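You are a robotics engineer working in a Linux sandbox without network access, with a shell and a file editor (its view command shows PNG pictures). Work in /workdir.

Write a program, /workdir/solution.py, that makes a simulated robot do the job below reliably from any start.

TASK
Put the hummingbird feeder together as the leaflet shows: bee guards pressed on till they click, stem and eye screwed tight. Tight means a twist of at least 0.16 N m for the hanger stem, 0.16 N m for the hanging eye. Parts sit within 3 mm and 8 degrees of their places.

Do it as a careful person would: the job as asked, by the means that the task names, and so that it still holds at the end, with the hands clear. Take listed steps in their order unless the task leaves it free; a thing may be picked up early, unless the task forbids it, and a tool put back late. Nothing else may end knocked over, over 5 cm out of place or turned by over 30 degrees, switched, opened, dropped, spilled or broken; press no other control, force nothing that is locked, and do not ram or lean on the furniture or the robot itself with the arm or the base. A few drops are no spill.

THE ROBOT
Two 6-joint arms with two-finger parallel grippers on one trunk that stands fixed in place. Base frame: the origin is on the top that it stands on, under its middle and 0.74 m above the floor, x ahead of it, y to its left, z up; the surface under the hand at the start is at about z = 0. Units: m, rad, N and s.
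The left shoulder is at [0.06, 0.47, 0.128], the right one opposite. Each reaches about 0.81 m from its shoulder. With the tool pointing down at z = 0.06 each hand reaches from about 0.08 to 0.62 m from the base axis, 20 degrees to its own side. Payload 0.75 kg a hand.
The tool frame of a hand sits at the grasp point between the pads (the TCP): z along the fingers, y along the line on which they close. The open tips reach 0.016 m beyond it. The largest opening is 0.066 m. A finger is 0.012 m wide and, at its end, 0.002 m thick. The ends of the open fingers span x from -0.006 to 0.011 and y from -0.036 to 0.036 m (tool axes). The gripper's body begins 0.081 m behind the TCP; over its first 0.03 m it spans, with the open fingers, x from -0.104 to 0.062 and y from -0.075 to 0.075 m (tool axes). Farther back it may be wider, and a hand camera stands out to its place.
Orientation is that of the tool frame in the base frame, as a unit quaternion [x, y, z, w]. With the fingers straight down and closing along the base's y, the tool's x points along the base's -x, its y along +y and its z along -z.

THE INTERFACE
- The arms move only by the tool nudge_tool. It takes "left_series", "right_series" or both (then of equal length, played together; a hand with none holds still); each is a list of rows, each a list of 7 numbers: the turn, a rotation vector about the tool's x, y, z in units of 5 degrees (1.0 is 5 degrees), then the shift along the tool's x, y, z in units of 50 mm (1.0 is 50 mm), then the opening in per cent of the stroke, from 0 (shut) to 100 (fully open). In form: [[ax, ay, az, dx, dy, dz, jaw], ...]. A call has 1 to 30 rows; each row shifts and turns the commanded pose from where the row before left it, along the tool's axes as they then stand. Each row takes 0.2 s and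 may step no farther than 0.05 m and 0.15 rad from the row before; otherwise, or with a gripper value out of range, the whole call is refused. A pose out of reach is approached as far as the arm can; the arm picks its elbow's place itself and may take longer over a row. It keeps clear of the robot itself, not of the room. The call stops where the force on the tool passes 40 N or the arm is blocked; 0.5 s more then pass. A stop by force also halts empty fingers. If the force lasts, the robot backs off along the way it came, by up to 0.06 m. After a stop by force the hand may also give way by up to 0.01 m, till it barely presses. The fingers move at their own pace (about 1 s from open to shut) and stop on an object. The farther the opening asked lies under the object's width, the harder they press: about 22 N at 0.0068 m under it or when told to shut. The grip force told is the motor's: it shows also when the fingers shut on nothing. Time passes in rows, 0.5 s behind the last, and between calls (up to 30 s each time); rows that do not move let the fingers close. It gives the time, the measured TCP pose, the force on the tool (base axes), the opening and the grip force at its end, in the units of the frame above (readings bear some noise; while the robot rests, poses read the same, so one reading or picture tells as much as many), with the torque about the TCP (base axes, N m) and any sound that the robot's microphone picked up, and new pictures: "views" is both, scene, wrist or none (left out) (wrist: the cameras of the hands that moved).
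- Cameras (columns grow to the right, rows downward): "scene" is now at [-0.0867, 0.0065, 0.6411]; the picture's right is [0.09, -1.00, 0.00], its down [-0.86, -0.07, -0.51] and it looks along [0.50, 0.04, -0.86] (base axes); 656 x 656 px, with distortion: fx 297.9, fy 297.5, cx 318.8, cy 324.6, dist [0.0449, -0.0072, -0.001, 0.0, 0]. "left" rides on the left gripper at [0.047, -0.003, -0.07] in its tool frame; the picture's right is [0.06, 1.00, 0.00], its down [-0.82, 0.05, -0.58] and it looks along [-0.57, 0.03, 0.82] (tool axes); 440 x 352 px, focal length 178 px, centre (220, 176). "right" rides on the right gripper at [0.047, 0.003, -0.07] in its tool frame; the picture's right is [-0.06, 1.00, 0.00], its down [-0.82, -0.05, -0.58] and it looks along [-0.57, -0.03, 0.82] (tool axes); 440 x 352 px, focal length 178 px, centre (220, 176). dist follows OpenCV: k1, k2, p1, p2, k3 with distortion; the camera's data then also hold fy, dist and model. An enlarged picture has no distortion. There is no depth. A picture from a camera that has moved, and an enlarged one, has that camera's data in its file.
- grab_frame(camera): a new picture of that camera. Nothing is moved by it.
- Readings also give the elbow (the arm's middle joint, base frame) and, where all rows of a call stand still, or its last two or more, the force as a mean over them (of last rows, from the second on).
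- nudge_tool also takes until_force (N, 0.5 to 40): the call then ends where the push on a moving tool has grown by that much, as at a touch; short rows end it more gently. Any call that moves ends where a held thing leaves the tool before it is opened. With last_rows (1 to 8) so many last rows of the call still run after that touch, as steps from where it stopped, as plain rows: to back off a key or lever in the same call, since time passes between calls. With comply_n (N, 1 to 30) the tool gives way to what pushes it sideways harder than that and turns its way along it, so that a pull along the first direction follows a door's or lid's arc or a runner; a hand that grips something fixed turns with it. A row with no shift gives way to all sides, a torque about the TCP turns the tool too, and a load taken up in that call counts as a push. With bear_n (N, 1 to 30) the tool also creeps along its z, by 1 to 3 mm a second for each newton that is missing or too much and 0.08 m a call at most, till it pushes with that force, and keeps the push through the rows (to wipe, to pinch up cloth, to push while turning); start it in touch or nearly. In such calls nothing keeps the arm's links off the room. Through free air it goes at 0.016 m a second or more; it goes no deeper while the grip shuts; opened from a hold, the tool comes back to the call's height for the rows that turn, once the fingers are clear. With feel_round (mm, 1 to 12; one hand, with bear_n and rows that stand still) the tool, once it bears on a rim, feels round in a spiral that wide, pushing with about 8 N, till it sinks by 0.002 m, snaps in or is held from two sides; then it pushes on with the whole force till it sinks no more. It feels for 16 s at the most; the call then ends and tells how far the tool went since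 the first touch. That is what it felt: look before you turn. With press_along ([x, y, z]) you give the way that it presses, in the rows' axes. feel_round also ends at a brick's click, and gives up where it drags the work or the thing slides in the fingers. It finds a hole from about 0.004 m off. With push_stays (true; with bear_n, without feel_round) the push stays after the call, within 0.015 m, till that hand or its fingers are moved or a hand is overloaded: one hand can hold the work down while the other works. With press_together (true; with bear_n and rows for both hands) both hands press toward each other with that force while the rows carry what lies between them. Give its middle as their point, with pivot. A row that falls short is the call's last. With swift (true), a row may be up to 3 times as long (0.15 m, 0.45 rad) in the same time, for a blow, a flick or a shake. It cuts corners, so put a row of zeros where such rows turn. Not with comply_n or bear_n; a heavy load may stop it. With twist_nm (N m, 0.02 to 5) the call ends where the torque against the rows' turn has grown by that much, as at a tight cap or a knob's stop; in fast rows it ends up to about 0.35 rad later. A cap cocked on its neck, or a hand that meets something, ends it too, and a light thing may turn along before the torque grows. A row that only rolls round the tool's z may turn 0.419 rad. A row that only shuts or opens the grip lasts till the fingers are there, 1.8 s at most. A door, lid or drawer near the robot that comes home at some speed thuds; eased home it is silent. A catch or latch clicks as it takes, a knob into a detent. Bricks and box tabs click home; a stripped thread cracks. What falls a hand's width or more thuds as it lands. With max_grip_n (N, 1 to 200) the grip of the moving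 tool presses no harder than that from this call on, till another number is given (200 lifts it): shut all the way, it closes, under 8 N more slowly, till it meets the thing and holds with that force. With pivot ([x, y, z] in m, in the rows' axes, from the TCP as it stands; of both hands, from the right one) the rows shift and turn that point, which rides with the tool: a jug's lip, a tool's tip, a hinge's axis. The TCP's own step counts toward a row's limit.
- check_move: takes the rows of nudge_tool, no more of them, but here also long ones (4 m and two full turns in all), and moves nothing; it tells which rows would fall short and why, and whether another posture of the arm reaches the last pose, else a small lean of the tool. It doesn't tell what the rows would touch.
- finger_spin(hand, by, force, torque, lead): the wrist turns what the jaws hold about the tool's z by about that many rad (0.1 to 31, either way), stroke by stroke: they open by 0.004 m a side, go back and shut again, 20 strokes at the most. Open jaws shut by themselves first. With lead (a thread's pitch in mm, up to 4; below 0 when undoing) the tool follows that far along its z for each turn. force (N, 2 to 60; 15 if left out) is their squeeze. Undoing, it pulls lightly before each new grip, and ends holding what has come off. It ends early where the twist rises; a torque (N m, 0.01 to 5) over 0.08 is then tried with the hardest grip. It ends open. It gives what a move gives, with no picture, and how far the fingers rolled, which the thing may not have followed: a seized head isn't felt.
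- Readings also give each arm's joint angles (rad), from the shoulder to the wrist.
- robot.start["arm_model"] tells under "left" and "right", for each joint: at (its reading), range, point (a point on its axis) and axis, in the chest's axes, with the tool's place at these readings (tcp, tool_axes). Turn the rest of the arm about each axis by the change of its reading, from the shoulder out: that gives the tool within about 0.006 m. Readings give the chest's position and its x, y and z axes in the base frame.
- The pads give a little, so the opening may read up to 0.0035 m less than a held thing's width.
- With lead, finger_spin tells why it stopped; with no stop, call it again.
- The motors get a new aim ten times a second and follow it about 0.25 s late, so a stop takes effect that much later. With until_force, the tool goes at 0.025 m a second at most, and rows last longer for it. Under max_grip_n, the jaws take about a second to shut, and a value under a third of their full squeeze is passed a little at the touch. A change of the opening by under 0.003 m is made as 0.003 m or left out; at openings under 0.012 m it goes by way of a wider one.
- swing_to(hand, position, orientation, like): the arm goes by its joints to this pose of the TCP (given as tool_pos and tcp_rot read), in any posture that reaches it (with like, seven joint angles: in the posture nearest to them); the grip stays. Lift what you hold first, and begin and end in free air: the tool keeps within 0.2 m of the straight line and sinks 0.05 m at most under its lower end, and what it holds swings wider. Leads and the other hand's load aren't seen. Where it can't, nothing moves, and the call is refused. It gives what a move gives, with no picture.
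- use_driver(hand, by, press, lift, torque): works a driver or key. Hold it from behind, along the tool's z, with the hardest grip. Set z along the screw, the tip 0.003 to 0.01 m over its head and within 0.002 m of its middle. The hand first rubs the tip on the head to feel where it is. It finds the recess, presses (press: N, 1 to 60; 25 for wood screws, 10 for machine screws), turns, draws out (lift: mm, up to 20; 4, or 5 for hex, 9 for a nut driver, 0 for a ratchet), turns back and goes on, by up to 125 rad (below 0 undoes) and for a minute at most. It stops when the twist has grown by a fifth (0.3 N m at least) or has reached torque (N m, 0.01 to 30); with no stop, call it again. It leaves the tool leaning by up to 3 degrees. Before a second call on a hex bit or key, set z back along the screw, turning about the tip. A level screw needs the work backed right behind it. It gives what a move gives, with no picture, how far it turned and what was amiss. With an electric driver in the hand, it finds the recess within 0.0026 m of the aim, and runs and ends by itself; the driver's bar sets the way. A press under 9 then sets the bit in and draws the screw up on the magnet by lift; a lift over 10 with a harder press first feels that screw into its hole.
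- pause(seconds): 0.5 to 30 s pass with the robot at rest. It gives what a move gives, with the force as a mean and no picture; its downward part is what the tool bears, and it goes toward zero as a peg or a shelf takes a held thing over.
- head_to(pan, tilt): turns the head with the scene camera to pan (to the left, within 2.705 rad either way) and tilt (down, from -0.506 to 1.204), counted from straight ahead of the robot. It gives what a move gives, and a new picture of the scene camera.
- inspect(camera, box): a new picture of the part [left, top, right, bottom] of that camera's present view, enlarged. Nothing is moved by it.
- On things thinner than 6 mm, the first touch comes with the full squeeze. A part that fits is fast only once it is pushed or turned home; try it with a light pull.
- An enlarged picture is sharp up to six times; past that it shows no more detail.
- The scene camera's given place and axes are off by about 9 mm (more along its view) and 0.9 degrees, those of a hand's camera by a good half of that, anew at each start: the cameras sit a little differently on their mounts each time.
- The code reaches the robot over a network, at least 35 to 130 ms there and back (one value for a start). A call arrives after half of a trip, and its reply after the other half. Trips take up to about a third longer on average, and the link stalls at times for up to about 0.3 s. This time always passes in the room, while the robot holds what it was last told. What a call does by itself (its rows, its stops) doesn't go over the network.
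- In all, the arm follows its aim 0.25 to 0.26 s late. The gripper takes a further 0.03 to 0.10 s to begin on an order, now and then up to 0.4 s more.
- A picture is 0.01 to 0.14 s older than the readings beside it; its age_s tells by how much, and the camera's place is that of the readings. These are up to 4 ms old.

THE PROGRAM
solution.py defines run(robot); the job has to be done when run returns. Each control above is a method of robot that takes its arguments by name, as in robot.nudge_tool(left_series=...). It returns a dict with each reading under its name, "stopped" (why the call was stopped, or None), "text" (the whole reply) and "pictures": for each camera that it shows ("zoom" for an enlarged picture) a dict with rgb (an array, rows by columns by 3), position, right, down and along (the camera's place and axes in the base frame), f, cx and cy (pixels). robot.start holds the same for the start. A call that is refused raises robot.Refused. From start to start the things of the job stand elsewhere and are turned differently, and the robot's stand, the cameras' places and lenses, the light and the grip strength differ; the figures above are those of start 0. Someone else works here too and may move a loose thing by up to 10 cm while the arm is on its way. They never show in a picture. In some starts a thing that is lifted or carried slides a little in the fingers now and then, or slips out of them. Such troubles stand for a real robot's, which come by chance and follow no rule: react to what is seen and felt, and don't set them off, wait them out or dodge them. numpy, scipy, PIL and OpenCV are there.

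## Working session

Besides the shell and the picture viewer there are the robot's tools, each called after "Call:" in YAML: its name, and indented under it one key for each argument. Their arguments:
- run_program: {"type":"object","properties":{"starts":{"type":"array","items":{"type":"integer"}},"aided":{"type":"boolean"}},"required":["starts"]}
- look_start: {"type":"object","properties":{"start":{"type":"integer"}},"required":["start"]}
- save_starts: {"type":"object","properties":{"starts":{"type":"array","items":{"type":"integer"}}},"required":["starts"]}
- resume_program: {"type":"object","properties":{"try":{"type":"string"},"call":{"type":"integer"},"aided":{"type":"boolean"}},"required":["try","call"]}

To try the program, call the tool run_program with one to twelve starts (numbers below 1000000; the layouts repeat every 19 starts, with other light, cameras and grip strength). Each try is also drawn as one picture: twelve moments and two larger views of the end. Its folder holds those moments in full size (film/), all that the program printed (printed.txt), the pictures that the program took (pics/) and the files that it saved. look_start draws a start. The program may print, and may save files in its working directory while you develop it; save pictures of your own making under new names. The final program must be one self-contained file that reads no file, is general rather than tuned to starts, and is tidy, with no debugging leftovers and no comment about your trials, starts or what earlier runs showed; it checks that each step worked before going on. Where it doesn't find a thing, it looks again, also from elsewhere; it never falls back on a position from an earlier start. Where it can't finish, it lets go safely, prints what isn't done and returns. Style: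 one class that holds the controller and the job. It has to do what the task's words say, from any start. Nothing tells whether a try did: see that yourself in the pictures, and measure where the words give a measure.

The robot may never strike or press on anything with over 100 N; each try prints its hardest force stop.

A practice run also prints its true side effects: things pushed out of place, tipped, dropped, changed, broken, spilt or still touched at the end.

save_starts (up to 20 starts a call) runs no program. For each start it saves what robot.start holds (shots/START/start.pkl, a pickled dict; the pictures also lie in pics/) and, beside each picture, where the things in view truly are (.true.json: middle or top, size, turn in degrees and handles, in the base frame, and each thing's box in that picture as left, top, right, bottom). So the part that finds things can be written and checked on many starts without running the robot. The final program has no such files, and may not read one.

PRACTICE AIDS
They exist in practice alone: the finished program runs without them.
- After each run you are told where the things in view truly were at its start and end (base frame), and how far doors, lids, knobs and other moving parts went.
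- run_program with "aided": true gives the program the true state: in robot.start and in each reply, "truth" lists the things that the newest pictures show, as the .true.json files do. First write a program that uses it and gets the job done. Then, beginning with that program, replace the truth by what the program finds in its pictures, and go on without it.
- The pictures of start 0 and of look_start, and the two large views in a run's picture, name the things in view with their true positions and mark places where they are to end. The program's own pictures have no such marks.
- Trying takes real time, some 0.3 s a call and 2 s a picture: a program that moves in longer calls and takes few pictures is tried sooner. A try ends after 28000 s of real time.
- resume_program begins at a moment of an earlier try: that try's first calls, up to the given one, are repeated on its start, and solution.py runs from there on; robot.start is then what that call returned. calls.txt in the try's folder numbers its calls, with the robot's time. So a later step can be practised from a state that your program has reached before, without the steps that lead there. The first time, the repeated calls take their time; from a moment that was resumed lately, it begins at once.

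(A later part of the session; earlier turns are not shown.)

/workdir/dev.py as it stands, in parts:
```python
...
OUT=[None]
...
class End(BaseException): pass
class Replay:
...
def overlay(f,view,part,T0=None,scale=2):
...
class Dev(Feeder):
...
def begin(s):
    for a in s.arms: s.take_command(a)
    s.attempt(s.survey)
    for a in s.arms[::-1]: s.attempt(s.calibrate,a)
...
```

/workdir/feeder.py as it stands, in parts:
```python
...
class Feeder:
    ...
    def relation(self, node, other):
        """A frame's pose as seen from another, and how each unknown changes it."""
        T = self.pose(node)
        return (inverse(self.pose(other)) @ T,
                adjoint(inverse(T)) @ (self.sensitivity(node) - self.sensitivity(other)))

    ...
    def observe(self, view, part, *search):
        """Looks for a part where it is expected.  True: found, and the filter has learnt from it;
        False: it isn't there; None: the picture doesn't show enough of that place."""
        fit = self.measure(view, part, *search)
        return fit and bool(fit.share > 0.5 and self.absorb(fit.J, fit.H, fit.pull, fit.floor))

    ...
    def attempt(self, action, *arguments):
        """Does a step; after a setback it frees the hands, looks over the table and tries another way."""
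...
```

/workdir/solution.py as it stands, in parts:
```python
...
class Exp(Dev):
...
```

Call:
run_program:
  starts: [37,38,39,44,45,46,47,48]
  aided: true

```text
start 37: the program crashed; ended at 286 s after 170 calls; force stops 3, the hardest at 55 N; side effects: feeder cover is still touched; feeder stem is still touched; picture: runs/030_start37/film.png
truly, at the start (base frame, m): feeder dish middle [0.242, 0.106, 0.032], turned -176.0 degrees; feeder cover middle [0.41, 0.404, 0.014], turned 31.0 degrees; feeder flower middle [0.329, -0.121, 0.008], turned -5.0 degrees; feeder flower middle [0.242, -0.091, 0.008], turned -105.0 degrees; feeder flower middle [0.292, -0.285, 0.008], turned -56.0 degrees; feeder flower middle [0.376, 0.103, 0.008], turned 99.0 degrees; feeder flower middle [0.455, 0.062, 0.008], turned 104.0 degrees; ant moat middle [0.493, 0.161, 0.012], turned 40.0 degrees; bee guard middle [0.086, -0.002, 0.008], turned 14.0 degrees; bee guard middle [0.333, -0.059, 0.008], turned 163.0 degrees; bee guard middle [0.46, -0.207, 0.008], turned -94.0 degrees; bee guard middle [0.228, -0.263, 0.008], turned 65.0 degrees; bee guard middle [0.417, -0.017, 0.008], turned 62.0 degrees; hanger stem middle [0.484, -0.046, 0.01], turned -137.0 degrees; hanging eye middle [0.383, -0.222, 0.008], turned -65.0 degrees; hummingbird feeder leaflet middle [0.683, -0.204, 0.133], turned -94.0 degrees
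truly, at the end (base frame, m): feeder dish middle [0.505, -0.324, 0.032], turned 106.0 degrees; feeder cover middle [0.504, -0.325, 0.044], turned -30.0 degrees; feeder flower middle [0.329, -0.121, 0.008], turned -5.0 degrees; feeder flower middle [0.271, -0.2, 0.008], turned -122.0 degrees; feeder flower middle [0.292, -0.285, 0.008], turned -56.0 degrees; feeder flower middle [0.376, 0.103, 0.008], turned 99.0 degrees; feeder flower middle [0.455, 0.062, 0.008], turned 104.0 degrees; ant moat middle [0.493, 0.161, 0.012], turned 40.0 degrees; bee guard middle [0.196, -0.2, 0.008], turned 15.0 degrees; bee guard middle [0.42, -0.123, 0.008], turned 144.0 degrees; bee guard middle [0.46, -0.207, 0.008], turned -94.0 degrees; bee guard middle [0.228, -0.263, 0.008], turned 65.0 degrees; bee guard middle [0.417, -0.017, 0.008], turned 62.0 degrees; hanger stem middle [0.504, -0.324, 0.099], turned -39.0 degrees; hanging eye middle [0.377, -0.219, 0.008], turned -62.0 degrees; hummingbird feeder leaflet middle [0.693, -0.202, 0.133], turned -92.0 degrees
Setback: the feeder isn't where it was seen
Setback: stopped in row 5 (right hand): the force on the tool passed its limit at 51 N (the readings are from after the stop); the commanded pose is now the measured one
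Setback: stopped in row 5 (right hand): the force on the tool passed its limit at 55 N (the readings are from after the stop); the commanded pose is now the measured one
Setback: stopped in row 5 (right hand): the force on the tool passed its limit at 51 N (the readings are from after the stop); the commanded pose is now the measured one
Traceback (most recent call last):
  File "solution.py", line 35, in run
    for _ in range(3): s.attempt(s.advance)
                       ~~~~~~~~~^^^^^^^^^^^
  File "/workdir/dev.py", line 98, in attempt
    s.save(action.__name__+' '+str(s.next_kind())); return super().attempt(action,*a)
                                                           ~~~~~~~~~~~~~~~^^^^^^^^^^^
  File "/workdir/feeder.py", line 1704, in attempt
    raise RuntimeError("too many setbacks")
RuntimeError: too many setbacks

start 38: the program crashed; ended at 270 s after 169 calls; force stops 2, the hardest at 50 N; side effects: feeder stem is still touched; picture: runs/030_start38/film.png
truly, at the start (base frame, m): feeder dish middle [0.252, 0.021, 0.032], turned -129.0 degrees; feeder cover middle [0.306, 0.296, 0.014], turned -171.0 degrees; feeder flower middle [0.46, -0.256, 0.008], turned 16.0 degrees; feeder flower middle [0.5, -0.053, 0.008], turned -91.0 degrees; feeder flower middle [0.062, -0.091, 0.008], turned -105.0 degrees; feeder flower middle [0.368, -0.228, 0.008], turned 55.0 degrees; feeder flower middle [0.434, 0.032, 0.008], turned -47.0 degrees; ant moat middle [0.579, 0.007, 0.012], turned -152.0 degrees; bee guard middle [0.411, -0.177, 0.008], turned -137.0 degrees; bee guard middle [0.477, 0.13, 0.008], turned -136.0 degrees; bee guard middle [0.431, 0.144, 0.008], turned 34.0 degrees; bee guard middle [0.282, -0.19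, 0.008], turned -135.0 degrees; bee guard middle [0.424, -0.094, 0.008], turned 68.0 degrees; hanger stem middle [0.604, 0.112, 0.01], turned 145.0 degrees; hanging eye middle [0.37, -0.347, 0.008], turned 109.0 degrees; hummingbird feeder leaflet middle [0.652, -0.274, 0.133], turned -89.0 degrees
truly, at the end (base frame, m): feeder dish middle [0.321, 0.215, 0.06], turned -141.0 degrees; feeder cover middle [0.321, 0.215, 0.072], turned 99.0 degrees; feeder flower middle [0.46, -0.256, 0.008], turned 16.0 degrees; feeder flower middle [0.5, -0.053, 0.008], turned -91.0 degrees; feeder flower middle [0.062, -0.091, 0.008], turned -105.0 degrees; feeder flower middle [0.368, -0.228, 0.008], turned 55.0 degrees; feeder flower middle [0.434, 0.032, 0.008], turned -47.0 degrees; ant moat middle [0.579, 0.007, 0.012], turned -152.0 degrees; bee guard middle [0.411, -0.177, 0.008], turned -137.0 degrees; bee guard middle [0.477, 0.13, 0.008], turned -136.0 degrees; bee guard middle [0.431, 0.144, 0.008], turned 34.0 degrees; bee guard middle [0.282, -0.19, 0.008], turned -135.0 degrees; bee guard middle [0.424, -0.094, 0.008], turned 68.0 degrees; hanger stem middle [0.318, 0.218, 0.127], turned -157.0 degrees; hanging eye middle [0.37, -0.347, 0.008], turned 109.0 degrees
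Setback: the feeder isn't where it was seen
Setback: stopped in row 5 (left hand): the force on the tool passed its limit at 50 N (the readings are from after the stop); the commanded pose is now the measured one
Setback: stopped in row 4 (left hand): the force on the tool passed its limit at 47 N (the readings are from after the stop); the commanded pose is now the measured one
Setback: there is no place for the stem
Traceback (most recent call last):
  File "solution.py", line 35, in run
    for _ in range(3): s.attempt(s.advance)
                       ~~~~~~~~~^^^^^^^^^^^
  File "/workdir/dev.py", line 98, in attempt
    s.save(action.__name__+' '+str(s.next_kind())); return super().attempt(action,*a)
                                                           ~~~~~~~~~~~~~~~^^^^^^^^^^^
  File "/workdir/feeder.py", line 1704, in attempt
    raise RuntimeError("too many setbacks")
RuntimeError: too many setbacks

start 39: the program crashed; ended at 303 s after 178 calls; force stops 2, the hardest at 48 N; side effects: feeder stem is still touched; picture: runs/030_start39/film.png
truly, at the start (base frame, m): feeder dish middle [0.484, 0.037, 0.032], turned -90.0 degrees; feeder cover middle [0.356, 0.422, 0.014], turned 1.0 degrees; feeder flower middle [0.282, -0.17, 0.008], turned -166.0 degrees; feeder flower middle [0.427, -0.309, 0.008], turned 108.0 degrees; feeder flower middle [0.283, 0.084, 0.008], turned -64.0 degrees; feeder flower middle [0.251, -0.324, 0.008], turned 144.0 degrees; feeder flower middle [0.491, -0.223, 0.008], turned -78.0 degrees; ant moat middle [0.338, -0.096, 0.012], turned 157.0 degrees; bee guard middle [0.406, -0.129, 0.008], turned -11.0 degrees; bee guard middle [0.268, -0.231, 0.008], turned 26.0 degrees; bee guard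 middle [0.23, 0.112, 0.008], turned -17.0 degrees; bee guard middle [0.478, -0.173, 0.008], turned -83.0 degrees; bee guard middle [0.343, -0.257, 0.008], turned -151.0 degrees; hanger stem middle [0.318, 0.213, 0.01], turned -101.0 degrees; hanging eye middle [0.324, -0.001, 0.008], turned 37.0 degrees; hummingbird feeder leaflet middle [0.704, -0.09, 0.133], turned -91.0 degrees
truly, at the end (base frame, m): feeder dish middle [0.289, 0.269, 0.06], turned -177.0 degrees; feeder cover middle [0.287, 0.27, 0.071], turned 2.0 degrees; feeder flower middle [0.282, -0.17, 0.008], turned -166.0 degrees; feeder flower middle [0.427, -0.309, 0.008], turned 108.0 degrees; feeder flower middle [0.4, 0.155, 0.008], turned -42.0 degrees; feeder flower middle [0.251, -0.324, 0.008], turned 144.0 degrees; feeder flower middle [0.491, -0.223, 0.008], turned -78.0 degrees; ant moat middle [0.364, -0.174, 0.012], turned -84.0 degrees; bee guard middle [0.406, -0.129, 0.008], turned -11.0 degrees; bee guard middle [0.268, -0.231, 0.008], turned 26.0 degrees; bee guard middle [0.211, 0.198, 0.008], turned 43.0 degrees; bee guard middle [0.478, -0.173, 0.008], turned -83.0 degrees; bee guard middle [0.343, -0.257, 0.008], turned -151.0 degrees; hanger stem middle [0.285, 0.272, 0.126], turned -68.0 degrees; hanging eye middle [0.187, -0.249, 0.025], turned -108.0 degrees
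Setback: the feeder isn't where it was seen
Setback: stopped in row 4 (left hand): the force on the tool passed its limit at 46 N (the readings are from after the stop); the commanded pose is now the measured one
Setback: stopped in row 4 (left hand): the force on the tool passed its limit at 48 N (the readings are from after the stop); the commanded pose is now the measured one
Setback: there is no place for the stem
Traceback (most recent call last):
  File "solution.py", line 35, in run
    for _ in range(3): s.attempt(s.advance)
                       ~~~~~~~~~^^^^^^^^^^^
  File "/workdir/dev.py", line 98, in attempt
    s.save(action.__name__+' '+str(s.next_kind())); return super().attempt(action,*a)
                                                           ~~~~~~~~~~~~~~~^^^^^^^^^^^
  File "/workdir/feeder.py", line 1704, in attempt
    raise RuntimeError("too many setbacks")
RuntimeError: too many setbacks

start 44: the program crashed; ended at 285 s after 189 calls; force stops 2, the hardest at 50 N; side effects: feeder stem is still touched; picture: runs/030_start44/film.png
truly, at the start (base frame, m): feeder dish middle [0.415, 0.118, 0.032], turned 0.0 degrees; feeder cover middle [0.326, 0.448, 0.014], turned 8.0 degrees; feeder flower middle [0.226, -0.082, 0.008], turned -110.0 degrees; feeder flower middle [0.108, -0.294, 0.008], turned 61.0 degrees; feeder flower middle [0.225, -0.011, 0.008], turned 16.0 degrees; feeder flower middle [0.355, -0.062, 0.008], turned -150.0 degrees; feeder flower middle [0.193, -0.171, 0.008], turned 9.0 degrees; ant moat middle [0.247, 0.168, 0.012], turned 96.0 degrees; bee guard middle [0.163, -0.251, 0.008], turned 177.0 degrees; bee guard middle [0.297, -0.144, 0.008], turned 163.0 degrees; bee guard middle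 [0.383, -0.16, 0.008], turned -84.0 degrees; bee guard middle [0.071, 0.156, 0.008], turned -66.0 degrees; bee guard middle [0.386, -0.334, 0.008], turned 71.0 degrees; hanger stem middle [0.149, 0.259, 0.01], turned 160.0 degrees; hanging eye middle [0.293, 0.264, 0.008], turned -86.0 degrees; hummingbird feeder leaflet middle [0.653, -0.19, 0.133], turned -88.0 degrees
truly, at the end (base frame, m): feeder dish middle [0.428, 0.136, 0.056], turned -161.0 degrees; feeder cover middle [0.434, 0.14, 0.065], turned 66.0 degrees; feeder flower middle [0.253, -0.226, 0.008], turned -102.0 degrees; feeder flower middle [0.108, -0.294, 0.008], turned 61.0 degrees; feeder flower middle [0.253, -0.301, 0.008], turned 42.0 degrees; feeder flower middle [0.326, -0.227, 0.008], turned 59.0 degrees; feeder flower middle [0.193, -0.171, 0.008], turned 9.0 degrees; ant moat middle [0.247, 0.168, 0.012], turned 96.0 degrees; bee guard middle [0.163, -0.251, 0.008], turned 177.0 degrees; bee guard middle [0.297, -0.144, 0.008], turned 163.0 degrees; bee guard middle [0.383, -0.16, 0.008], turned -84.0 degrees; bee guard middle [0.071, 0.156, 0.008], turned -66.0 degrees; bee guard middle [0.386, -0.334, 0.008], turned 71.0 degrees; hanger stem middle [0.469, 0.192, 0.09], turned -70.0 degrees; hanging eye middle [0.293, 0.264, 0.008], turned -86.0 degrees; hummingbird feeder leaflet middle [0.653, -0.19, 0.133], turned -88.0 degrees
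Setback: the feeder isn't where it was seen
Setback: stopped in row 6 (left hand): the force on the tool passed its limit at 48 N (the readings are from after the stop); the commanded pose is now the measured one
Setback: stopped in row 5 (left hand): the force on the tool passed its limit at 50 N (the readings are from after the stop); the commanded pose is now the measured one
Setback: the stem doesn't get down to the table
Traceback (most recent call last):
  File "solution.py", line 35, in run
    for _ in range(3): s.attempt(s.advance)
                       ~~~~~~~~~^^^^^^^^^^^
  File "/workdir/dev.py", line 98, in attempt
    s.save(action.__name__+' '+str(s.next_kind())); return super().attempt(action,*a)
                                                           ~~~~~~~~~~~~~~~^^^^^^^^^^^
  File "/workdir/feeder.py", line 1704, in attempt
    raise RuntimeError("too many setbacks")
RuntimeError: too many setbacks

start 45: the program crashed; ended at 333 s after 199 calls; force stops 1, the hardest at 47 N; side effects: feeder stem is still touched; picture: runs/030_start45/film.png
truly, at the start (base frame, m): feeder dish middle [0.467, 0.138, 0.032], turned 40.0 degrees; feeder cover middle [0.457, 0.406, 0.014], turned 105.0 degrees; feeder flower middle [0.409, -0.195, 0.008], turned -90.0 degrees; feeder flower middle [0.444, -0.063, 0.008], turned -13.0 degrees; feeder flower middle [0.313, -0.082, 0.008], turned -178.0 degrees; feeder flower middle [0.24, 0.031, 0.008], turned -93.0 degrees; feeder flower middle [0.485, -0.124, 0.008], turned -127.0 degrees; ant moat middle [0.128, 0.136, 0.012], turned 35.0 degrees; bee guard middle [0.341, -0.203, 0.008], turned -171.0 degrees; bee guard middle [0.269, 0.26, 0.008], turned 139.0 degrees; bee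 guard middle [0.273, -0.204, 0.008], turned -116.0 degrees; bee guard middle [0.315, 0.072, 0.008], turned 26.0 degrees; bee guard middle [0.171, -0.061, 0.008], turned -50.0 degrees; hanger stem middle [0.187, 0.314, 0.01], turned 144.0 degrees; hanging eye middle [0.352, -0.282, 0.008], turned -88.0 degrees; hummingbird feeder leaflet middle [0.68, -0.215, 0.133], turned -99.0 degrees
truly, at the end (base frame, m): feeder dish middle [0.437, 0.134, 0.056], turned 38.0 degrees; feeder cover middle [0.441, 0.14, 0.065], turned 154.0 degrees; feeder flower middle [0.409, -0.195, 0.008], turned -90.0 degrees; feeder flower middle [0.444, -0.063, 0.008], turned -13.0 degrees; feeder flower middle [0.19, -0.198, 0.008], turned 167.0 degrees; feeder flower middle [0.241, -0.298, 0.008], turned -50.0 degrees; feeder flower middle [0.485, -0.124, 0.008], turned -127.0 degrees; ant moat middle [0.128, 0.136, 0.012], turned 35.0 degrees; bee guard middle [0.341, -0.203, 0.008], turned -171.0 degrees; bee guard middle [0.269, 0.26, 0.008], turned 139.0 degrees; bee guard middle [0.273, -0.204, 0.008], turned -116.0 degrees; bee guard middle [0.315, 0.175, 0.008], turned 167.0 degrees; bee guard middle [0.214, 0.2, 0.008], turned -88.0 degrees; hanger stem middle [0.46, 0.198, 0.092], turned -28.0 degrees; hanging eye middle [0.352, -0.282, 0.008], turned -88.0 degrees
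Setback: the feeder isn't where it was seen
Setback: the hand hasn't got to its aim
Setback: stopped in row 6 (left hand): the force on the tool passed its limit at 47 N (the readings are from after the stop); the commanded pose is now the measured one
Setback: the stem doesn't get down to the table
Traceback (most recent call last):
  File "solution.py", line 35, in run
    for _ in range(3): s.attempt(s.advance)
                       ~~~~~~~~~^^^^^^^^^^^
  File "/workdir/dev.py", line 98, in attempt
    s.save(action.__name__+' '+str(s.next_kind())); return super().attempt(action,*a)
                                                           ~~~~~~~~~~~~~~~^^^^^^^^^^^
  File "/workdir/feeder.py", line 1704, in attempt
    raise RuntimeError("too many setbacks")
RuntimeError: too many setbacks

start 46: the program crashed; ended at 237 s after 142 calls; force stops 3, the hardest at 57 N; side effects: feeder cover is still touched; feeder stem is still touched; picture: runs/030_start46/film.png
truly, at the start (base frame, m): feeder dish middle [0.532, 0.357, 0.032], turned -104.0 degrees; feeder cover middle [0.268, 0.331, 0.014], turned -168.0 degrees; feeder flower middle [0.342, -0.107, 0.008], turned 161.0 degrees; feeder flower middle [0.413, -0.009, 0.008], turned 3.0 degrees; feeder flower middle [0.259, -0.154, 0.008], turned -176.0 degrees; feeder flower middle [0.126, -0.249, 0.008], turned -124.0 degrees; feeder flower middle [0.45, -0.175, 0.008], turned 111.0 degrees; ant moat middle [0.255, -0.007, 0.012], turned 41.0 degrees; bee guard middle [0.316, -0.293, 0.008], turned 41.0 degrees; bee guard middle [0.243, -0.364, 0.008], turned -23.0 degrees; bee guard middle [0.467, -0.349, 0.008], turned 149.0 degrees; bee guard middle [0.43, -0.077, 0.008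], turned 144.0 degrees; bee guard middle [0.317, -0.207, 0.008], turned 157.0 degrees; hanger stem middle [0.487, 0.013, 0.01], turned -80.0 degrees; hanging eye middle [0.537, 0.225, 0.008], turned 87.0 degrees; hummingbird feeder leaflet middle [0.66, -0.283, 0.133], turned -97.0 degrees
truly, at the end (base frame, m): feeder dish middle [0.31, 0.185, 0.032], turned 175.0 degrees; feeder cover middle [0.311, 0.185, 0.044], turned 93.0 degrees; feeder flower middle [0.342, -0.107, 0.008], turned 161.0 degrees; feeder flower middle [0.413, -0.009, 0.008], turned 3.0 degrees; feeder flower middle [0.259, -0.154, 0.008], turned -176.0 degrees; feeder flower middle [0.126, -0.249, 0.008], turned -124.0 degrees; feeder flower middle [0.45, -0.175, 0.008], turned 111.0 degrees; ant moat middle [0.4, 0.124, 0.012], turned 61.0 degrees; bee guard middle [0.316, -0.293, 0.008], turned 41.0 degrees; bee guard middle [0.243, -0.364, 0.008], turned -23.0 degrees; bee guard middle [0.467, -0.349, 0.008], turned 149.0 degrees; bee guard middle [0.43, -0.077, 0.008], turned 144.0 degrees; bee guard middle [0.317, -0.207, 0.008], turned 157.0 degrees; hanger stem middle [0.25, 0.188, 0.082], turned -14.0 degrees; hanging eye middle [0.537, 0.225, 0.008], turned 87.0 degrees
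Setback: the feeder isn't where it was seen
Setback: stopped in row 5 (left hand): the force on the tool passed its limit at 55 N (the readings are from after the stop); the commanded pose is now the measured one
Setback: stopped in row 5 (left hand): the force on the tool passed its limit at 57 N (the readings are from after the stop); the commanded pose is now the measured one
Setback: stopped in row 5 (left hand): the force on the tool passed its limit at 51 N (the readings are from after the stop); the commanded pose is now the measured one
Traceback (most recent call last):
  File "solution.py", line 35, in run
    for _ in range(3): s.attempt(s.advance)
                       ~~~~~~~~~^^^^^^^^^^^
  File "/workdir/dev.py", line 98, in attempt
    s.save(action.__name__+' '+str(s.next_kind())); return super().attempt(action,*a)
                                                           ~~~~~~~~~~~~~~~^^^^^^^^^^^
  File "/workdir/feeder.py", line 1704, in attempt
    raise RuntimeError("too many setbacks")
RuntimeError: too many setbacks

start 47: the program crashed; ended at 249 s after 158 calls; force stops 3, the hardest at 56 N; side effects: feeder cover is still touched; feeder stem is still touched; picture: runs/030_start47/film.png
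truly, at the start (base frame, m): feeder dish middle [0.332, 0.014, 0.032], turned 173.0 degrees; feeder cover middle [0.332, 0.386, 0.014], turned 31.0 degrees; feeder flower middle [0.253, -0.243, 0.008], turned -150.0 degrees; feeder flower middle [0.302, -0.352, 0.008], turned -41.0 degrees; feeder flower middle [0.157, -0.205, 0.008], turned -2.0 degrees; feeder flower middle [0.389, -0.167, 0.008], turned -85.0 degrees; feeder flower middle [0.161, 0.017, 0.008], turned -38.0 degrees; ant moat middle [0.142, -0.116, 0.012], turned -175.0 degrees; bee guard middle [0.447, 0.13, 0.008], turned 136.0 degrees; bee guard middle [0.299, -0.171, 0.008], turned -126.0 degrees; bee guard middle [0.206, -0.153, 0.008], turned -148.0 degrees; bee guard middle [0.456, -0.109, 0.008], turned -88.0 degrees; bee guard middle [0.316, -0.295, 0.008], turned 133.0 degrees; hanger stem middle [0.16, 0.147, 0.01], turned 76.0 degrees; hanging eye middle [0.308, 0.165, 0.008], turned 150.0 degrees; hummingbird feeder leaflet middle [0.637, -0.178, 0.133], turned -94.0 degrees
truly, at the end (base frame, m): feeder dish middle [0.438, 0.242, 0.032], turned -169.0 degrees; feeder cover middle [0.438, 0.241, 0.044], turned -41.0 degrees; feeder flower middle [0.253, -0.243, 0.008], turned -150.0 degrees; feeder flower middle [0.302, -0.352, 0.008], turned -41.0 degrees; feeder flower middle [0.157, -0.205, 0.008], turned -2.0 degrees; feeder flower middle [0.389, -0.167, 0.008], turned -85.0 degrees; feeder flower middle [0.232, 0.226, 0.008], turned -30.0 degrees; ant moat middle [0.142, -0.116, 0.012], turned -175.0 degrees; bee guard middle [0.459, 0.131, 0.008], turned 123.0 degrees; bee guard middle [0.299, -0.171, 0.008], turned -126.0 degrees; bee guard middle [0.206, -0.153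, 0.008], turned -148.0 degrees; bee guard middle [0.456, -0.109, 0.008], turned -88.0 degrees; bee guard middle [0.316, -0.295, 0.008], turned 133.0 degrees; hanger stem middle [0.438, 0.242, 0.099], turned -158.0 degrees; hanging eye middle [0.308, 0.165, 0.008], turned 150.0 degrees
Setback: the feeder isn't where it was seen
Setback: stopped in row 5 (left hand): the force on the tool passed its limit at 53 N (the readings are from after the stop); the commanded pose is now the measured one
Setback: stopped in row 5 (left hand): the force on the tool passed its limit at 56 N (the readings are from after the stop); the commanded pose is now the measured one
Setback: stopped in row 5 (left hand): the force on the tool passed its limit at 52 N (the readings are from after the stop); the commanded pose is now the measured one
Traceback (most recent call last):
  File "solution.py", line 35, in run
    for _ in range(3): s.attempt(s.advance)
                       ~~~~~~~~~^^^^^^^^^^^
  File "/workdir/dev.py", line 98, in attempt
    s.save(action.__name__+' '+str(s.next_kind())); return super().attempt(action,*a)
                                                           ~~~~~~~~~~~~~~~^^^^^^^^^^^
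  File "/workdir/feeder.py", line 1704, in attempt
    raise RuntimeError("too many setbacks")
RuntimeError: too many setbacks

start 48: the program crashed; ended at 293 s after 177 calls; force stops 2, the hardest at 49 N; side effects: feeder stem is still touched; picture: runs/030_start48/film.png
truly, at the start (base frame, m): feeder dish middle [0.232, 0.085, 0.032], turned 83.0 degrees; feeder cover middle [0.366, 0.328, 0.014], turned -4.0 degrees; feeder flower middle [0.319, -0.137, 0.008], turned -25.0 degrees; feeder flower middle [0.218, -0.351, 0.008], turned 50.0 degrees; feeder flower middle [0.085, -0.225, 0.008], turned 177.0 degrees; feeder flower middle [0.155, 0.21, 0.008], turned -2.0 degrees; feeder flower middle [0.295, -0.35, 0.008], turned 91.0 degrees; ant moat middle [0.091, -0.134, 0.012], turned -50.0 degrees; bee guard middle [0.284, -0.078, 0.008], turned -136.0 degrees; bee guard middle [0.29, -0.245, 0.008], turned -106.0 degrees; bee guard middle [0.441, 0.071, 0.008], turned -159.0 degrees; bee guard middle [0.166, -0.214, 0.008], turned -27.0 degrees; bee guard middle [0.253, -0.235, 0.008], turned -137.0 degrees; hanger stem middle [0.409, -0.036, 0.01], turned -19.0 degrees; hanging eye middle [0.187, -0.091, 0.008], turned 170.0 degrees; hummingbird feeder leaflet middle [0.559, -0.297, 0.133], turned -91.0 degrees
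truly, at the end (base frame, m): feeder dish middle [0.416, -0.14, 0.032], turned 67.0 degrees; feeder cover middle [0.415, -0.139, 0.044], turned 11.0 degrees; feeder flower middle [0.307, -0.158, 0.008], turned -38.0 degrees; feeder flower middle [0.218, -0.351, 0.008], turned 50.0 degrees; feeder flower middle [0.085, -0.225, 0.008], turned 177.0 degrees; feeder flower middle [0.155, 0.21, 0.008], turned -2.0 degrees; feeder flower middle [0.295, -0.35, 0.008], turned 91.0 degrees; ant moat middle [0.091, -0.134, 0.012], turned -50.0 degrees; bee guard middle [0.385, -0.222, 0.008], turned -39.0 degrees; bee guard middle [0.29, -0.245, 0.008], turned -106.0 degrees; bee guard middle [0.441, 0.071, 0.008], turned -159.0 degrees; bee guard middle [0.166, -0.214, 0.008], turned -27.0 degrees; bee guard middle [0.253, -0.235, 0.008], turned -137.0 degrees; hanger stem middle [0.416, -0.141, 0.099], turned 125.0 degrees; hanging eye middle [0.336, -0.195, 0.008], turned 30.0 degrees; hummingbird feeder leaflet middle [0.583, -0.304, 0.133], turned -97.0 degrees
Setback: the feeder isn't where it was seen
Setback: the hand hasn't got to its aim
Setback: stopped in row 6 (right hand): the force on the tool passed its limit at 49 N (the readings are from after the stop); the commanded pose is now the measured one
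Setback: stopped in row 5 (right hand): the force on the tool passed its limit at 44 N (the readings are from after the stop); the commanded pose is now the measured one
Traceback (most recent call last):
  File "solution.py", line 35, in run
    for _ in range(3): s.attempt(s.advance)
                       ~~~~~~~~~^^^^^^^^^^^
  File "/workdir/dev.py", line 98, in attempt
    s.save(action.__name__+' '+str(s.next_kind())); return super().attempt(action,*a)
                                                           ~~~~~~~~~~~~~~~^^^^^^^^^^^
  File "/workdir/feeder.py", line 1704, in attempt
    raise RuntimeError("too many setbacks")
RuntimeError: too many setbacks
```

```bash
cd /workdir; grep -h "TRIAL" runs/030_*/dev.txt | cut -c1-250; for s in 37 39; do awk '/fit (right|left) stem/{p=1} p{print; n++} n>26{exit}' runs/030_start$s/dev.txt | cut -c1-200; done
```

```text
[132 237s] TRIAL peck stem True 1 [-0.21 -0.54  8.63] (([0.254, -0.003, 0.105], 0), ([0.254, -0.003, 0.044], 51.0))
[137 242s] TRIAL peck stem True 1 [ 0.22 -0.37  8.23] (([0.254, -0.004, 0.105], 0), ([0.254, -0.004, 0.044], 51.0))
[142 247s] TRIAL peck stem True 1 [-0.33 -1.15  7.83] (([0.253, -0.005, 0.105], 0), ([0.254, -0.006, 0.044], 51.0))
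[149 260s] TRIAL feel stem 0 from [-0.41  0.32 13.01] to [-1.97  0.62  1.88] 6.7s F [0.2, 0.1, 4.5] (([0.253, -0.005, 0.11], 0), ([0.253, -0.007, 0.044], 51.0)) (([0.252, -0.004, 0.099], 0), ([0.252, -0.005, 0.044], 51.0)) stopped in row 2 (right han
[95 184s] TRIAL peck stem True 1 [ 0.59 -0.44  7.54] (([0.258, -0.006, 0.105], 0), ([0.258, -0.007, 0.044], 108.0))
[100 190s] TRIAL peck stem True 1 [ 1.12 -0.62  5.42] (([0.258, -0.006, 0.103], 1), ([0.258, -0.007, 0.044], 108.0))
[147 240s] TRIAL peck stem True 12 [ 2.1  -0.6   6.77] (([0.258, -0.005, 0.105], 1), ([0.258, -0.006, 0.044], 108.0))
[153 251s] TRIAL feel stem 0 from [-0.01 -0.44 14.05] to [-1.83 -0.5   0.71] 6.0s F [0.4, 0.0, 2.5] (([0.258, -0.006, 0.112], 1), ([0.258, -0.006, 0.044], 108.0)) (([0.259, -0.008, 0.099], 0), ([0.259, -0.009, 0.044], 108.0)) stopped in row 2 (left h
[163 284s] TRIAL peck stem True 1 [ 0.04 -4.03  2.18] (([0.271, 0.001, 0.099], 0), ([0.27, 0.0, 0.044], 16.0))
[146 237s] TRIAL peck stem True 1 [ 0.84 -0.94  8.05] (([0.261, -0.004, 0.105], 1), ([0.262, -0.004, 0.044], 31.0))
[152 243s] TRIAL peck stem True 1 [ 1.08 -1.    8.69] (([0.261, -0.003, 0.106], 1), ([0.262, -0.004, 0.044], 31.0))
[160 250s] TRIAL peck stem True 1 [ 0.51 -1.29  7.04] (([0.26, -0.002, 0.104], 1), ([0.261, -0.003, 0.044], 31.0))
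[169 261s] TRIAL feel stem 0 from [ 0.56 -0.46 13.01] to [0.6  0.55 1.54] 2.8s F [0.9, -0.7, 2.7] (([0.26, -0.002, 0.11], 1), ([0.261, -0.003, 0.044], 31.0)) (([0.26, -0.002, 0.099], 0), ([0.261, -0.003, 0.044], 31.0)) stopped in row 2 (left hand): i
[162 285s] TRIAL peck stem True 3 [-0.9  -0.39  6.01] (([0.249, -0.002, 0.103], 4), ([0.249, -0.001, 0.044], 128.0))
[171 295s] TRIAL peck stem True 1 [-0.66 -0.95  5.93] (([0.249, -0.001, 0.103], 2), ([0.249, 0.0, 0.044], 128.0))
[178 303s] TRIAL peck stem True 2 [-0.71 -1.27  5.21] (([0.249, 0.0, 0.102], 1), ([0.249, 0.0, 0.044], 128.0))
[183 310s] TRIAL feel stem 0 from [-0.09 -0.2  13.38] to [-0.54  0.34  1.81] 2.8s F [-0.3, -0.9, 4.5] (([0.249, 0.0, 0.11], 0), ([0.249, 0.0, 0.044], 128.0)) (([0.25, -0.001, 0.099], 0), ([0.249, -0.001, 0.044], 128.0)) stopped in row 2 (left hand): 
[113 203s] TRIAL peck stem True 1 [-0.97  0.43  6.94] (([0.258, -0.005, 0.105], 1), ([0.257, -0.005, 0.044], 97.0))
[122 212s] TRIAL peck stem True 1 [-2.04 -0.72  2.1 ] (([0.257, -0.004, 0.1], 1), ([0.256, -0.004, 0.044], 97.0))
[109 186s] TRIAL peck stem True 1 [1.5  0.15 7.97] (([0.266, 0.0, 0.106], 1), ([0.266, -0.001, 0.044], -74.0))
[123 200s] TRIAL peck stem True 2 [5.01 0.07 3.3 ] (([0.264, 0.004, 0.101], 1), ([0.264, 0.003, 0.044], -73.0))
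[130 207s] TRIAL peck stem True 1 [4.72 0.37 3.88] (([0.261, 0.007, 0.102], 1), ([0.261, 0.007, 0.044], -73.0))
[137 225s] TRIAL feel stem 0 from [-0.56  0.5  14.27] to [-2.33 -6.71  1.22] 12.7s F [0.1, -0.3, 4.0] (([0.261, 0.007, 0.112], 1), ([0.261, 0.008, 0.044], -73.0)) (([0.268, 0.008, 0.099], 0), ([0.267, 0.007, 0.044], -71.0)) stopped in row 2 (left han
[133 238s] TRIAL peck stem True 2 [-0.43 -0.03  8.87] (([0.272, 0.0, 0.106], 1), ([0.272, 0.0, 0.044], 6.0))
[140 245s] TRIAL peck stem True 2 [-0.06  1.57  6.3 ] (([0.271, -0.001, 0.103], 0), ([0.272, -0.001, 0.044], 6.0))
[153 260s] TRIAL peck stem True 4 [-1.47  0.54  7.09] (([0.271, -0.002, 0.104], 1), ([0.271, -0.002, 0.044], 6.0))
[160 272s] TRIAL feel stem 0 from [-0.63 -0.17 13.67] to [-1.42  1.86  1.01] 5.3s F [0.8, 1.4, 3.6] (([0.271, -0.003, 0.11], 1), ([0.271, -0.004, 0.044], 6.0)) (([0.27, -0.003, 0.099], 0), ([0.269, -0.004, 0.044], 5.0)) stopped in row 2 (right hand):
[125 219s] fit right stem12
[128 234s]   go r 64 [259  -4 119] e [-1.8 -1.5  0.3] dq [ 3 -7 11 -2 -2 -2] F [-1.1, -3.8, -1.5]
[129 234s]   obs right z1.0 cover1 True share 0.92/584 d [ 0.43 -0.47  0.46] [-0.   0.1  0. ] err [ 6.9  0.6 -0.5] tilt 0
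[129 234s] track 0.0 0.5 ('cover', [0.254, -0.003, 0.044], 51.0, 0) ('stem', [0.252, -0.005, 0.142], 74.0, 0)
[129 234s]   obs right z1.0 stem12 True share 0.79/209 d [-0.15 -0.23 -0.32] [-0.  -0.1  0. ] err [ 7.   0.7 -0.8] tilt 0
[130 234s]   obs right z5.2 stem12 False share 0.10/157 d [0. 0. 0.] [-0. -0. -0.] err [ 7.   0.7 -0.8] tilt 0
[130 234s]   obs right z5.2 dish0 True share 0.56/87 d [ 0.98 -0.59  0.04] [-0.  0.  0.] err [ 7.4  0.8 26.1] tilt 0
[131 236s]   go r 4 [261  -2  89] e [-0.3 -0.3  1.5] dq [ -1  -9  11   3 -11  -4] F [0.9, 0.2, 0.3]
[132 237s]   go r 3 [261  -2  81] e [0.4 0.6 3.4] dq [  0 -11   7   0 -11  -3] F [0.4, 0.9, -0.7]
[132 237s] enter stem12 True off [-0.21 -0.54  8.63] entry 11.2 calls 2
[132 237s] TRIAL peck stem True 1 [-0.21 -0.54  8.63] (([0.254, -0.003, 0.105], 0), ([0.254, -0.003, 0.044], 51.0))
[133 239s]   go r 4 [261  -4 118] e [-0.4 -2.6 -1.1] dq [ 0 -7 16 -3 -6 -4] F [0.3, 0.6, -2.6]
[134 239s]   obs right z1.0 cover1 True share 0.90/587 d [0.53 1.44 0.4 ] [-0.   0.1  0.1] err [ 6.3  0.2 -0.3] tilt 0
[134 239s] track 0.1 1.5 ('cover', [0.254, -0.004, 0.044], 51.0, 0) ('stem', [0.254, -0.005, 0.142], 73.0, 0)
[134 239s]   obs right z1.0 stem12 True share 0.81/210 d [-0.23 -0.17 -0.14] [-0.1  0.1 -0.3] err [ 6.5  1.2 -1.3] tilt 0
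[135 239s]   obs right z5.2 stem12 False share 0.12/144 d [-0. -0.  0.] [ 0. -0.  0.] err [ 6.5  1.2 -1.2] tilt 0
[135 239s]   obs right z5.2 dish0 True share 0.82/67 d [-0.07 -0.11  0.07] [-0.  0. -0.] err [ 7.   0.4 26.2] tilt 0
[136 241s]   go r 4 [261  -3  89] e [ 0.6 -0.5  1.3] dq [-1 -7  7 -1 -7 -6] F [1.0, 0.2, -0.6]
[137 242s]   go r 3 [261  -3  81] e [-0.1  0.9  3. ] dq [  1 -10   7   0 -12  -2] F [-1.1, 0.3, 0.9]
[137 242s] enter stem12 True off [ 0.22 -0.37  8.23] entry 11.2 calls 2
[137 242s] TRIAL peck stem True 1 [ 0.22 -0.37  8.23] (([0.254, -0.004, 0.105], 0), ([0.254, -0.004, 0.044], 51.0))
[138 244s]   go r 5 [260  -4 117] e [-0.9 -1.1 -1.8] dq [ 1  1  5 -1  1 -1] F [-0.2, 0.7, -2.2]
[139 244s]   obs right z1.0 cover1 True share 0.97/584 d [0.13 1.09 0.  ] [-0.   0.1  0. ] err [ 6.1  1.1 -0.3] tilt 0
[139 244s] track 0.0 1.1 ('cover', [0.254, -0.006, 0.044], 51.0, 0) ('stem', [0.253, -0.005, 0.141], 74.0, 0)
[139 244s]   obs right z1.0 stem12 True share 0.83/208 d [-0.12 -0.14 -0.06] [-0.1  0.   0. ] err [ 6.5  1.4 -0.7] tilt 0
[140 244s]   obs right z5.2 stem12 False share 0.23/145 d [0. 0. 0.] [ 0. -0.  0.] err [ 6.5  0.4 -0.6] tilt 0
[140 244s]   obs right z5.2 dish0 True share 0.94/67 d [-0.02  0.02  0.09] [-0.  0.  0.] err [ 6.7  1.3 26.2] tilt 0
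[157 276s] fit left stem12
[158 280s]   go l 11 [256  -1 116] e [-3.6  0.  -2.5] dq [-4  0  9 -6 -3 -1] F [-1.4, 3.9, -1.4]
[159 280s]   obs left z1.1 cover1 True share 0.96/710 d [-0.12  0.1   0.31] [0. 0. 0.] err [-12.6   0.6  -0.6] tilt 0
[159 280s] track 0.0 0.1 ('cover', [0.272, -0.003, 0.044], 16.0, 0) ('stem', [0.269, -0.002, 0.14], -49.0, 1)
[159 280s]   obs left z1.1 stem12 True share 0.87/183 d [-0.17 -0.35 -0.26] [ 0.  -0.1  0.9] err [-13.   -0.2  -0.7] tilt 1
[160 280s]   obs left z5.4 stem12 False share 0.43/133 d [0. 0. 0.] [-0.  0. -0.] err [-13.   -0.3  -0.7] tilt 1
[160 280s]   obs left z5.4 dish0 True share 0.77/71 d [ 0.1  -0.31  0.04] [ 0. -0.  0.] err [-13.3  -0.6  26. ] tilt 0
[161 281s]   go l 4 [260  -1  89] e [0.1 0.4 1.5] dq [-1 -5  4  4 -2 -1] F [-0.7, -0.5, -0.5]
[162 283s]   go l 3 [259  -1  83] e [-0.  -1.1  5. ] dq [  0 -11   2  -2  -5   0] F [1.0, 0.2, 2.5]
[163 284s] enter stem12 True off [ 0.04 -4.03  2.18] entry 11.2 calls 3
[163 284s] TRIAL peck stem True 1 [ 0.04 -4.03  2.18] (([0.271, 0.001, 0.099], 0), ([0.27, 0.0, 0.044], 16.0))
[164 285s]   go l 5 [257   0 114] e [-2.   1.6 -5.1] dq [-2  5  8 -2  3 -1] F [-0.6, -0.3, -5.0]
[165 285s]   obs left z1.0 cover1 False share 0.02/626 d [ 0. -0.  0.] [-0. -0. -0.] err [-10.6  -0.5 -39.6] tilt 1
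[165 285s] fit RAISED RuntimeError("the feeder isn't where it was seen") 
[165 285s] FREE HANDS
[165 285s] withdraw left
[166 287s]   go l 4 [257   1 142] e [-0.2  1.7 -3.8] dq [ 1 -1 14 -1 -6  2] F [-0.8, 2.9, -3.1]
[166 287s] put_down left stem12 [300 250   0]/0
[167 291s]   go l 12 [306 239  74] e [  5.2 -11.8  12.9] dq [-13 -20 -24  -6 -10  -2] F [3.0, -7.3, 13.1]
[168 291s]   obs left z1.2 stem12 True share 0.85/227 d [-0.57 -1.43  1.15] [-0.7 -3.  -1.5] err [-11.1  -0.5  -0.7] tilt 0
[169 292s]   EXTRA {'stopped in row 4 (left hand)': 'the force on the tool passed its limit at 46 N (the readings are from after the stop); the commanded pose is now the measured one'}
[171 294s] put_down RAISED RuntimeError('stopped in row 4 (left hand): the force on the tool passed its limit at 46 N (the readings are from after the stop); the commanded pose is now the measured one
[171 294s] FREE HANDS
[171 294s] withdraw left
[172 296s]   go l 4 [302 243  98] e [-2.4  1.8 -3.7] dq [ 2  3 10 -5 -2 10] F [-1.0, -0.8, -3.7]
[172 296s] put_down left stem12 [275 275   0]/0
[173 298s]   go l 6 [280 269  70] e [ 6.5 -6.5 10.8] dq [ -5 -19 -19   8  -4  -4] F [5.7, -2.7, 10.7]
```

```bash
cd /workdir && grep -h "TRIAL feel" runs/030_*/dev.txt | sed 's/.*stopped in/stopped in/' | cut -c1-420; grep -h "obs .* dish0" runs/030_*/dev.txt | grep "z[3-6]" | awk '{print $7,$9}' | tr '\n' ';'; cat > t28.py <<'E'
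from dev import *
import dev
dev.OUT[0]=open('/dev/null','w')
import solution
ims=[]
for run,call in [x.split(':') for x in sys.argv[1:]]:
    call=int(call); r=Replay('runs/'+run); s=solution.Exp(r); got={}
    def obs(view,part,*a,s=s):
        T0=s.relation(part,view.camera)[0]; res=Dev.observe(s,view,part,*a)
        if r.n==call: got['im']=overlay(s,view,part,None,scale=1.5)
        if r.n>call: raise End()
        return res
    s.observe=obs
    try:
        begin(s); s.attempt(s.advance)
        for p in s.parts:
            if p.kind in('flower','guard'): p.secure=True
        s.attempt(s.advance)
    except End as e: print(e)
    ims.append(got['im'])
cv2.imwrite('v/a.png',np.hstack(ims)[...,::-1])
E
cp solution.py scratch/exp030.py; cp feeder.py scratch/feeder030.py; time python3 t28.py 030_start37:130 030_start39:160
```

```text
stopped in row 2 (right hand): it sank and bears again, or is held from two sides; the commanded pose is now the measured one']
stopped in row 2 (left hand): it sank and bears again, or is held from two sides; the commanded pose is now the measured one']
stopped in row 2 (left hand): it sank and bears again, or is held from two sides; the commanded pose is now the measured one']
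stopped in row 2 (left hand): it sank and bears again, or is held from two sides; the commanded pose is now the measured one']
stopped in row 2 (left hand): it sank and bears again, or is held from two sides; the commanded pose is now the measured one']
stopped in row 2 (right hand): it sank and bears again, or is held from two sides; the commanded pose is now the measured one']
True 0.99/90;True 1.00/208;True 1.00/111;True 0.56/87;True 0.82/67;True 0.94/67;True 0.84/62;True 0.99/77;True 0.99/201;True 1.00/110;True 0.81/75;True 0.82/57;True 0.84/55;True 0.87/60;True 1.00/101;True 0.99/194;True 1.00/111;True 0.77/71;True 1.00/79;True 0.97/202;True 1.00/109;True 0.87/83;True 0.92/62;True 0.93/61;True 0.93/61;True 1.00/74;True 1.00/204;True 1.00/104;True 0.79/58;True 0.84/57;True 0.77/44;True 0.86/42;True 0.99/109;True 1.00/209;True 1.00/109;True 0.76/87;True 0.78/82;True 0.99/73;True 0.90/203;True 1.00/107;True 0.79/87;True 0.73/78;True 0.87/63;True 0.88/58;True 0.98/85;True 1.00/207;True 1.00/110;True 0.99/70;True 0.95/57;True 0.98/53;True 0.96/53;

real	0m24.425s
user	0m25.732s
sys	0m0.513s
```

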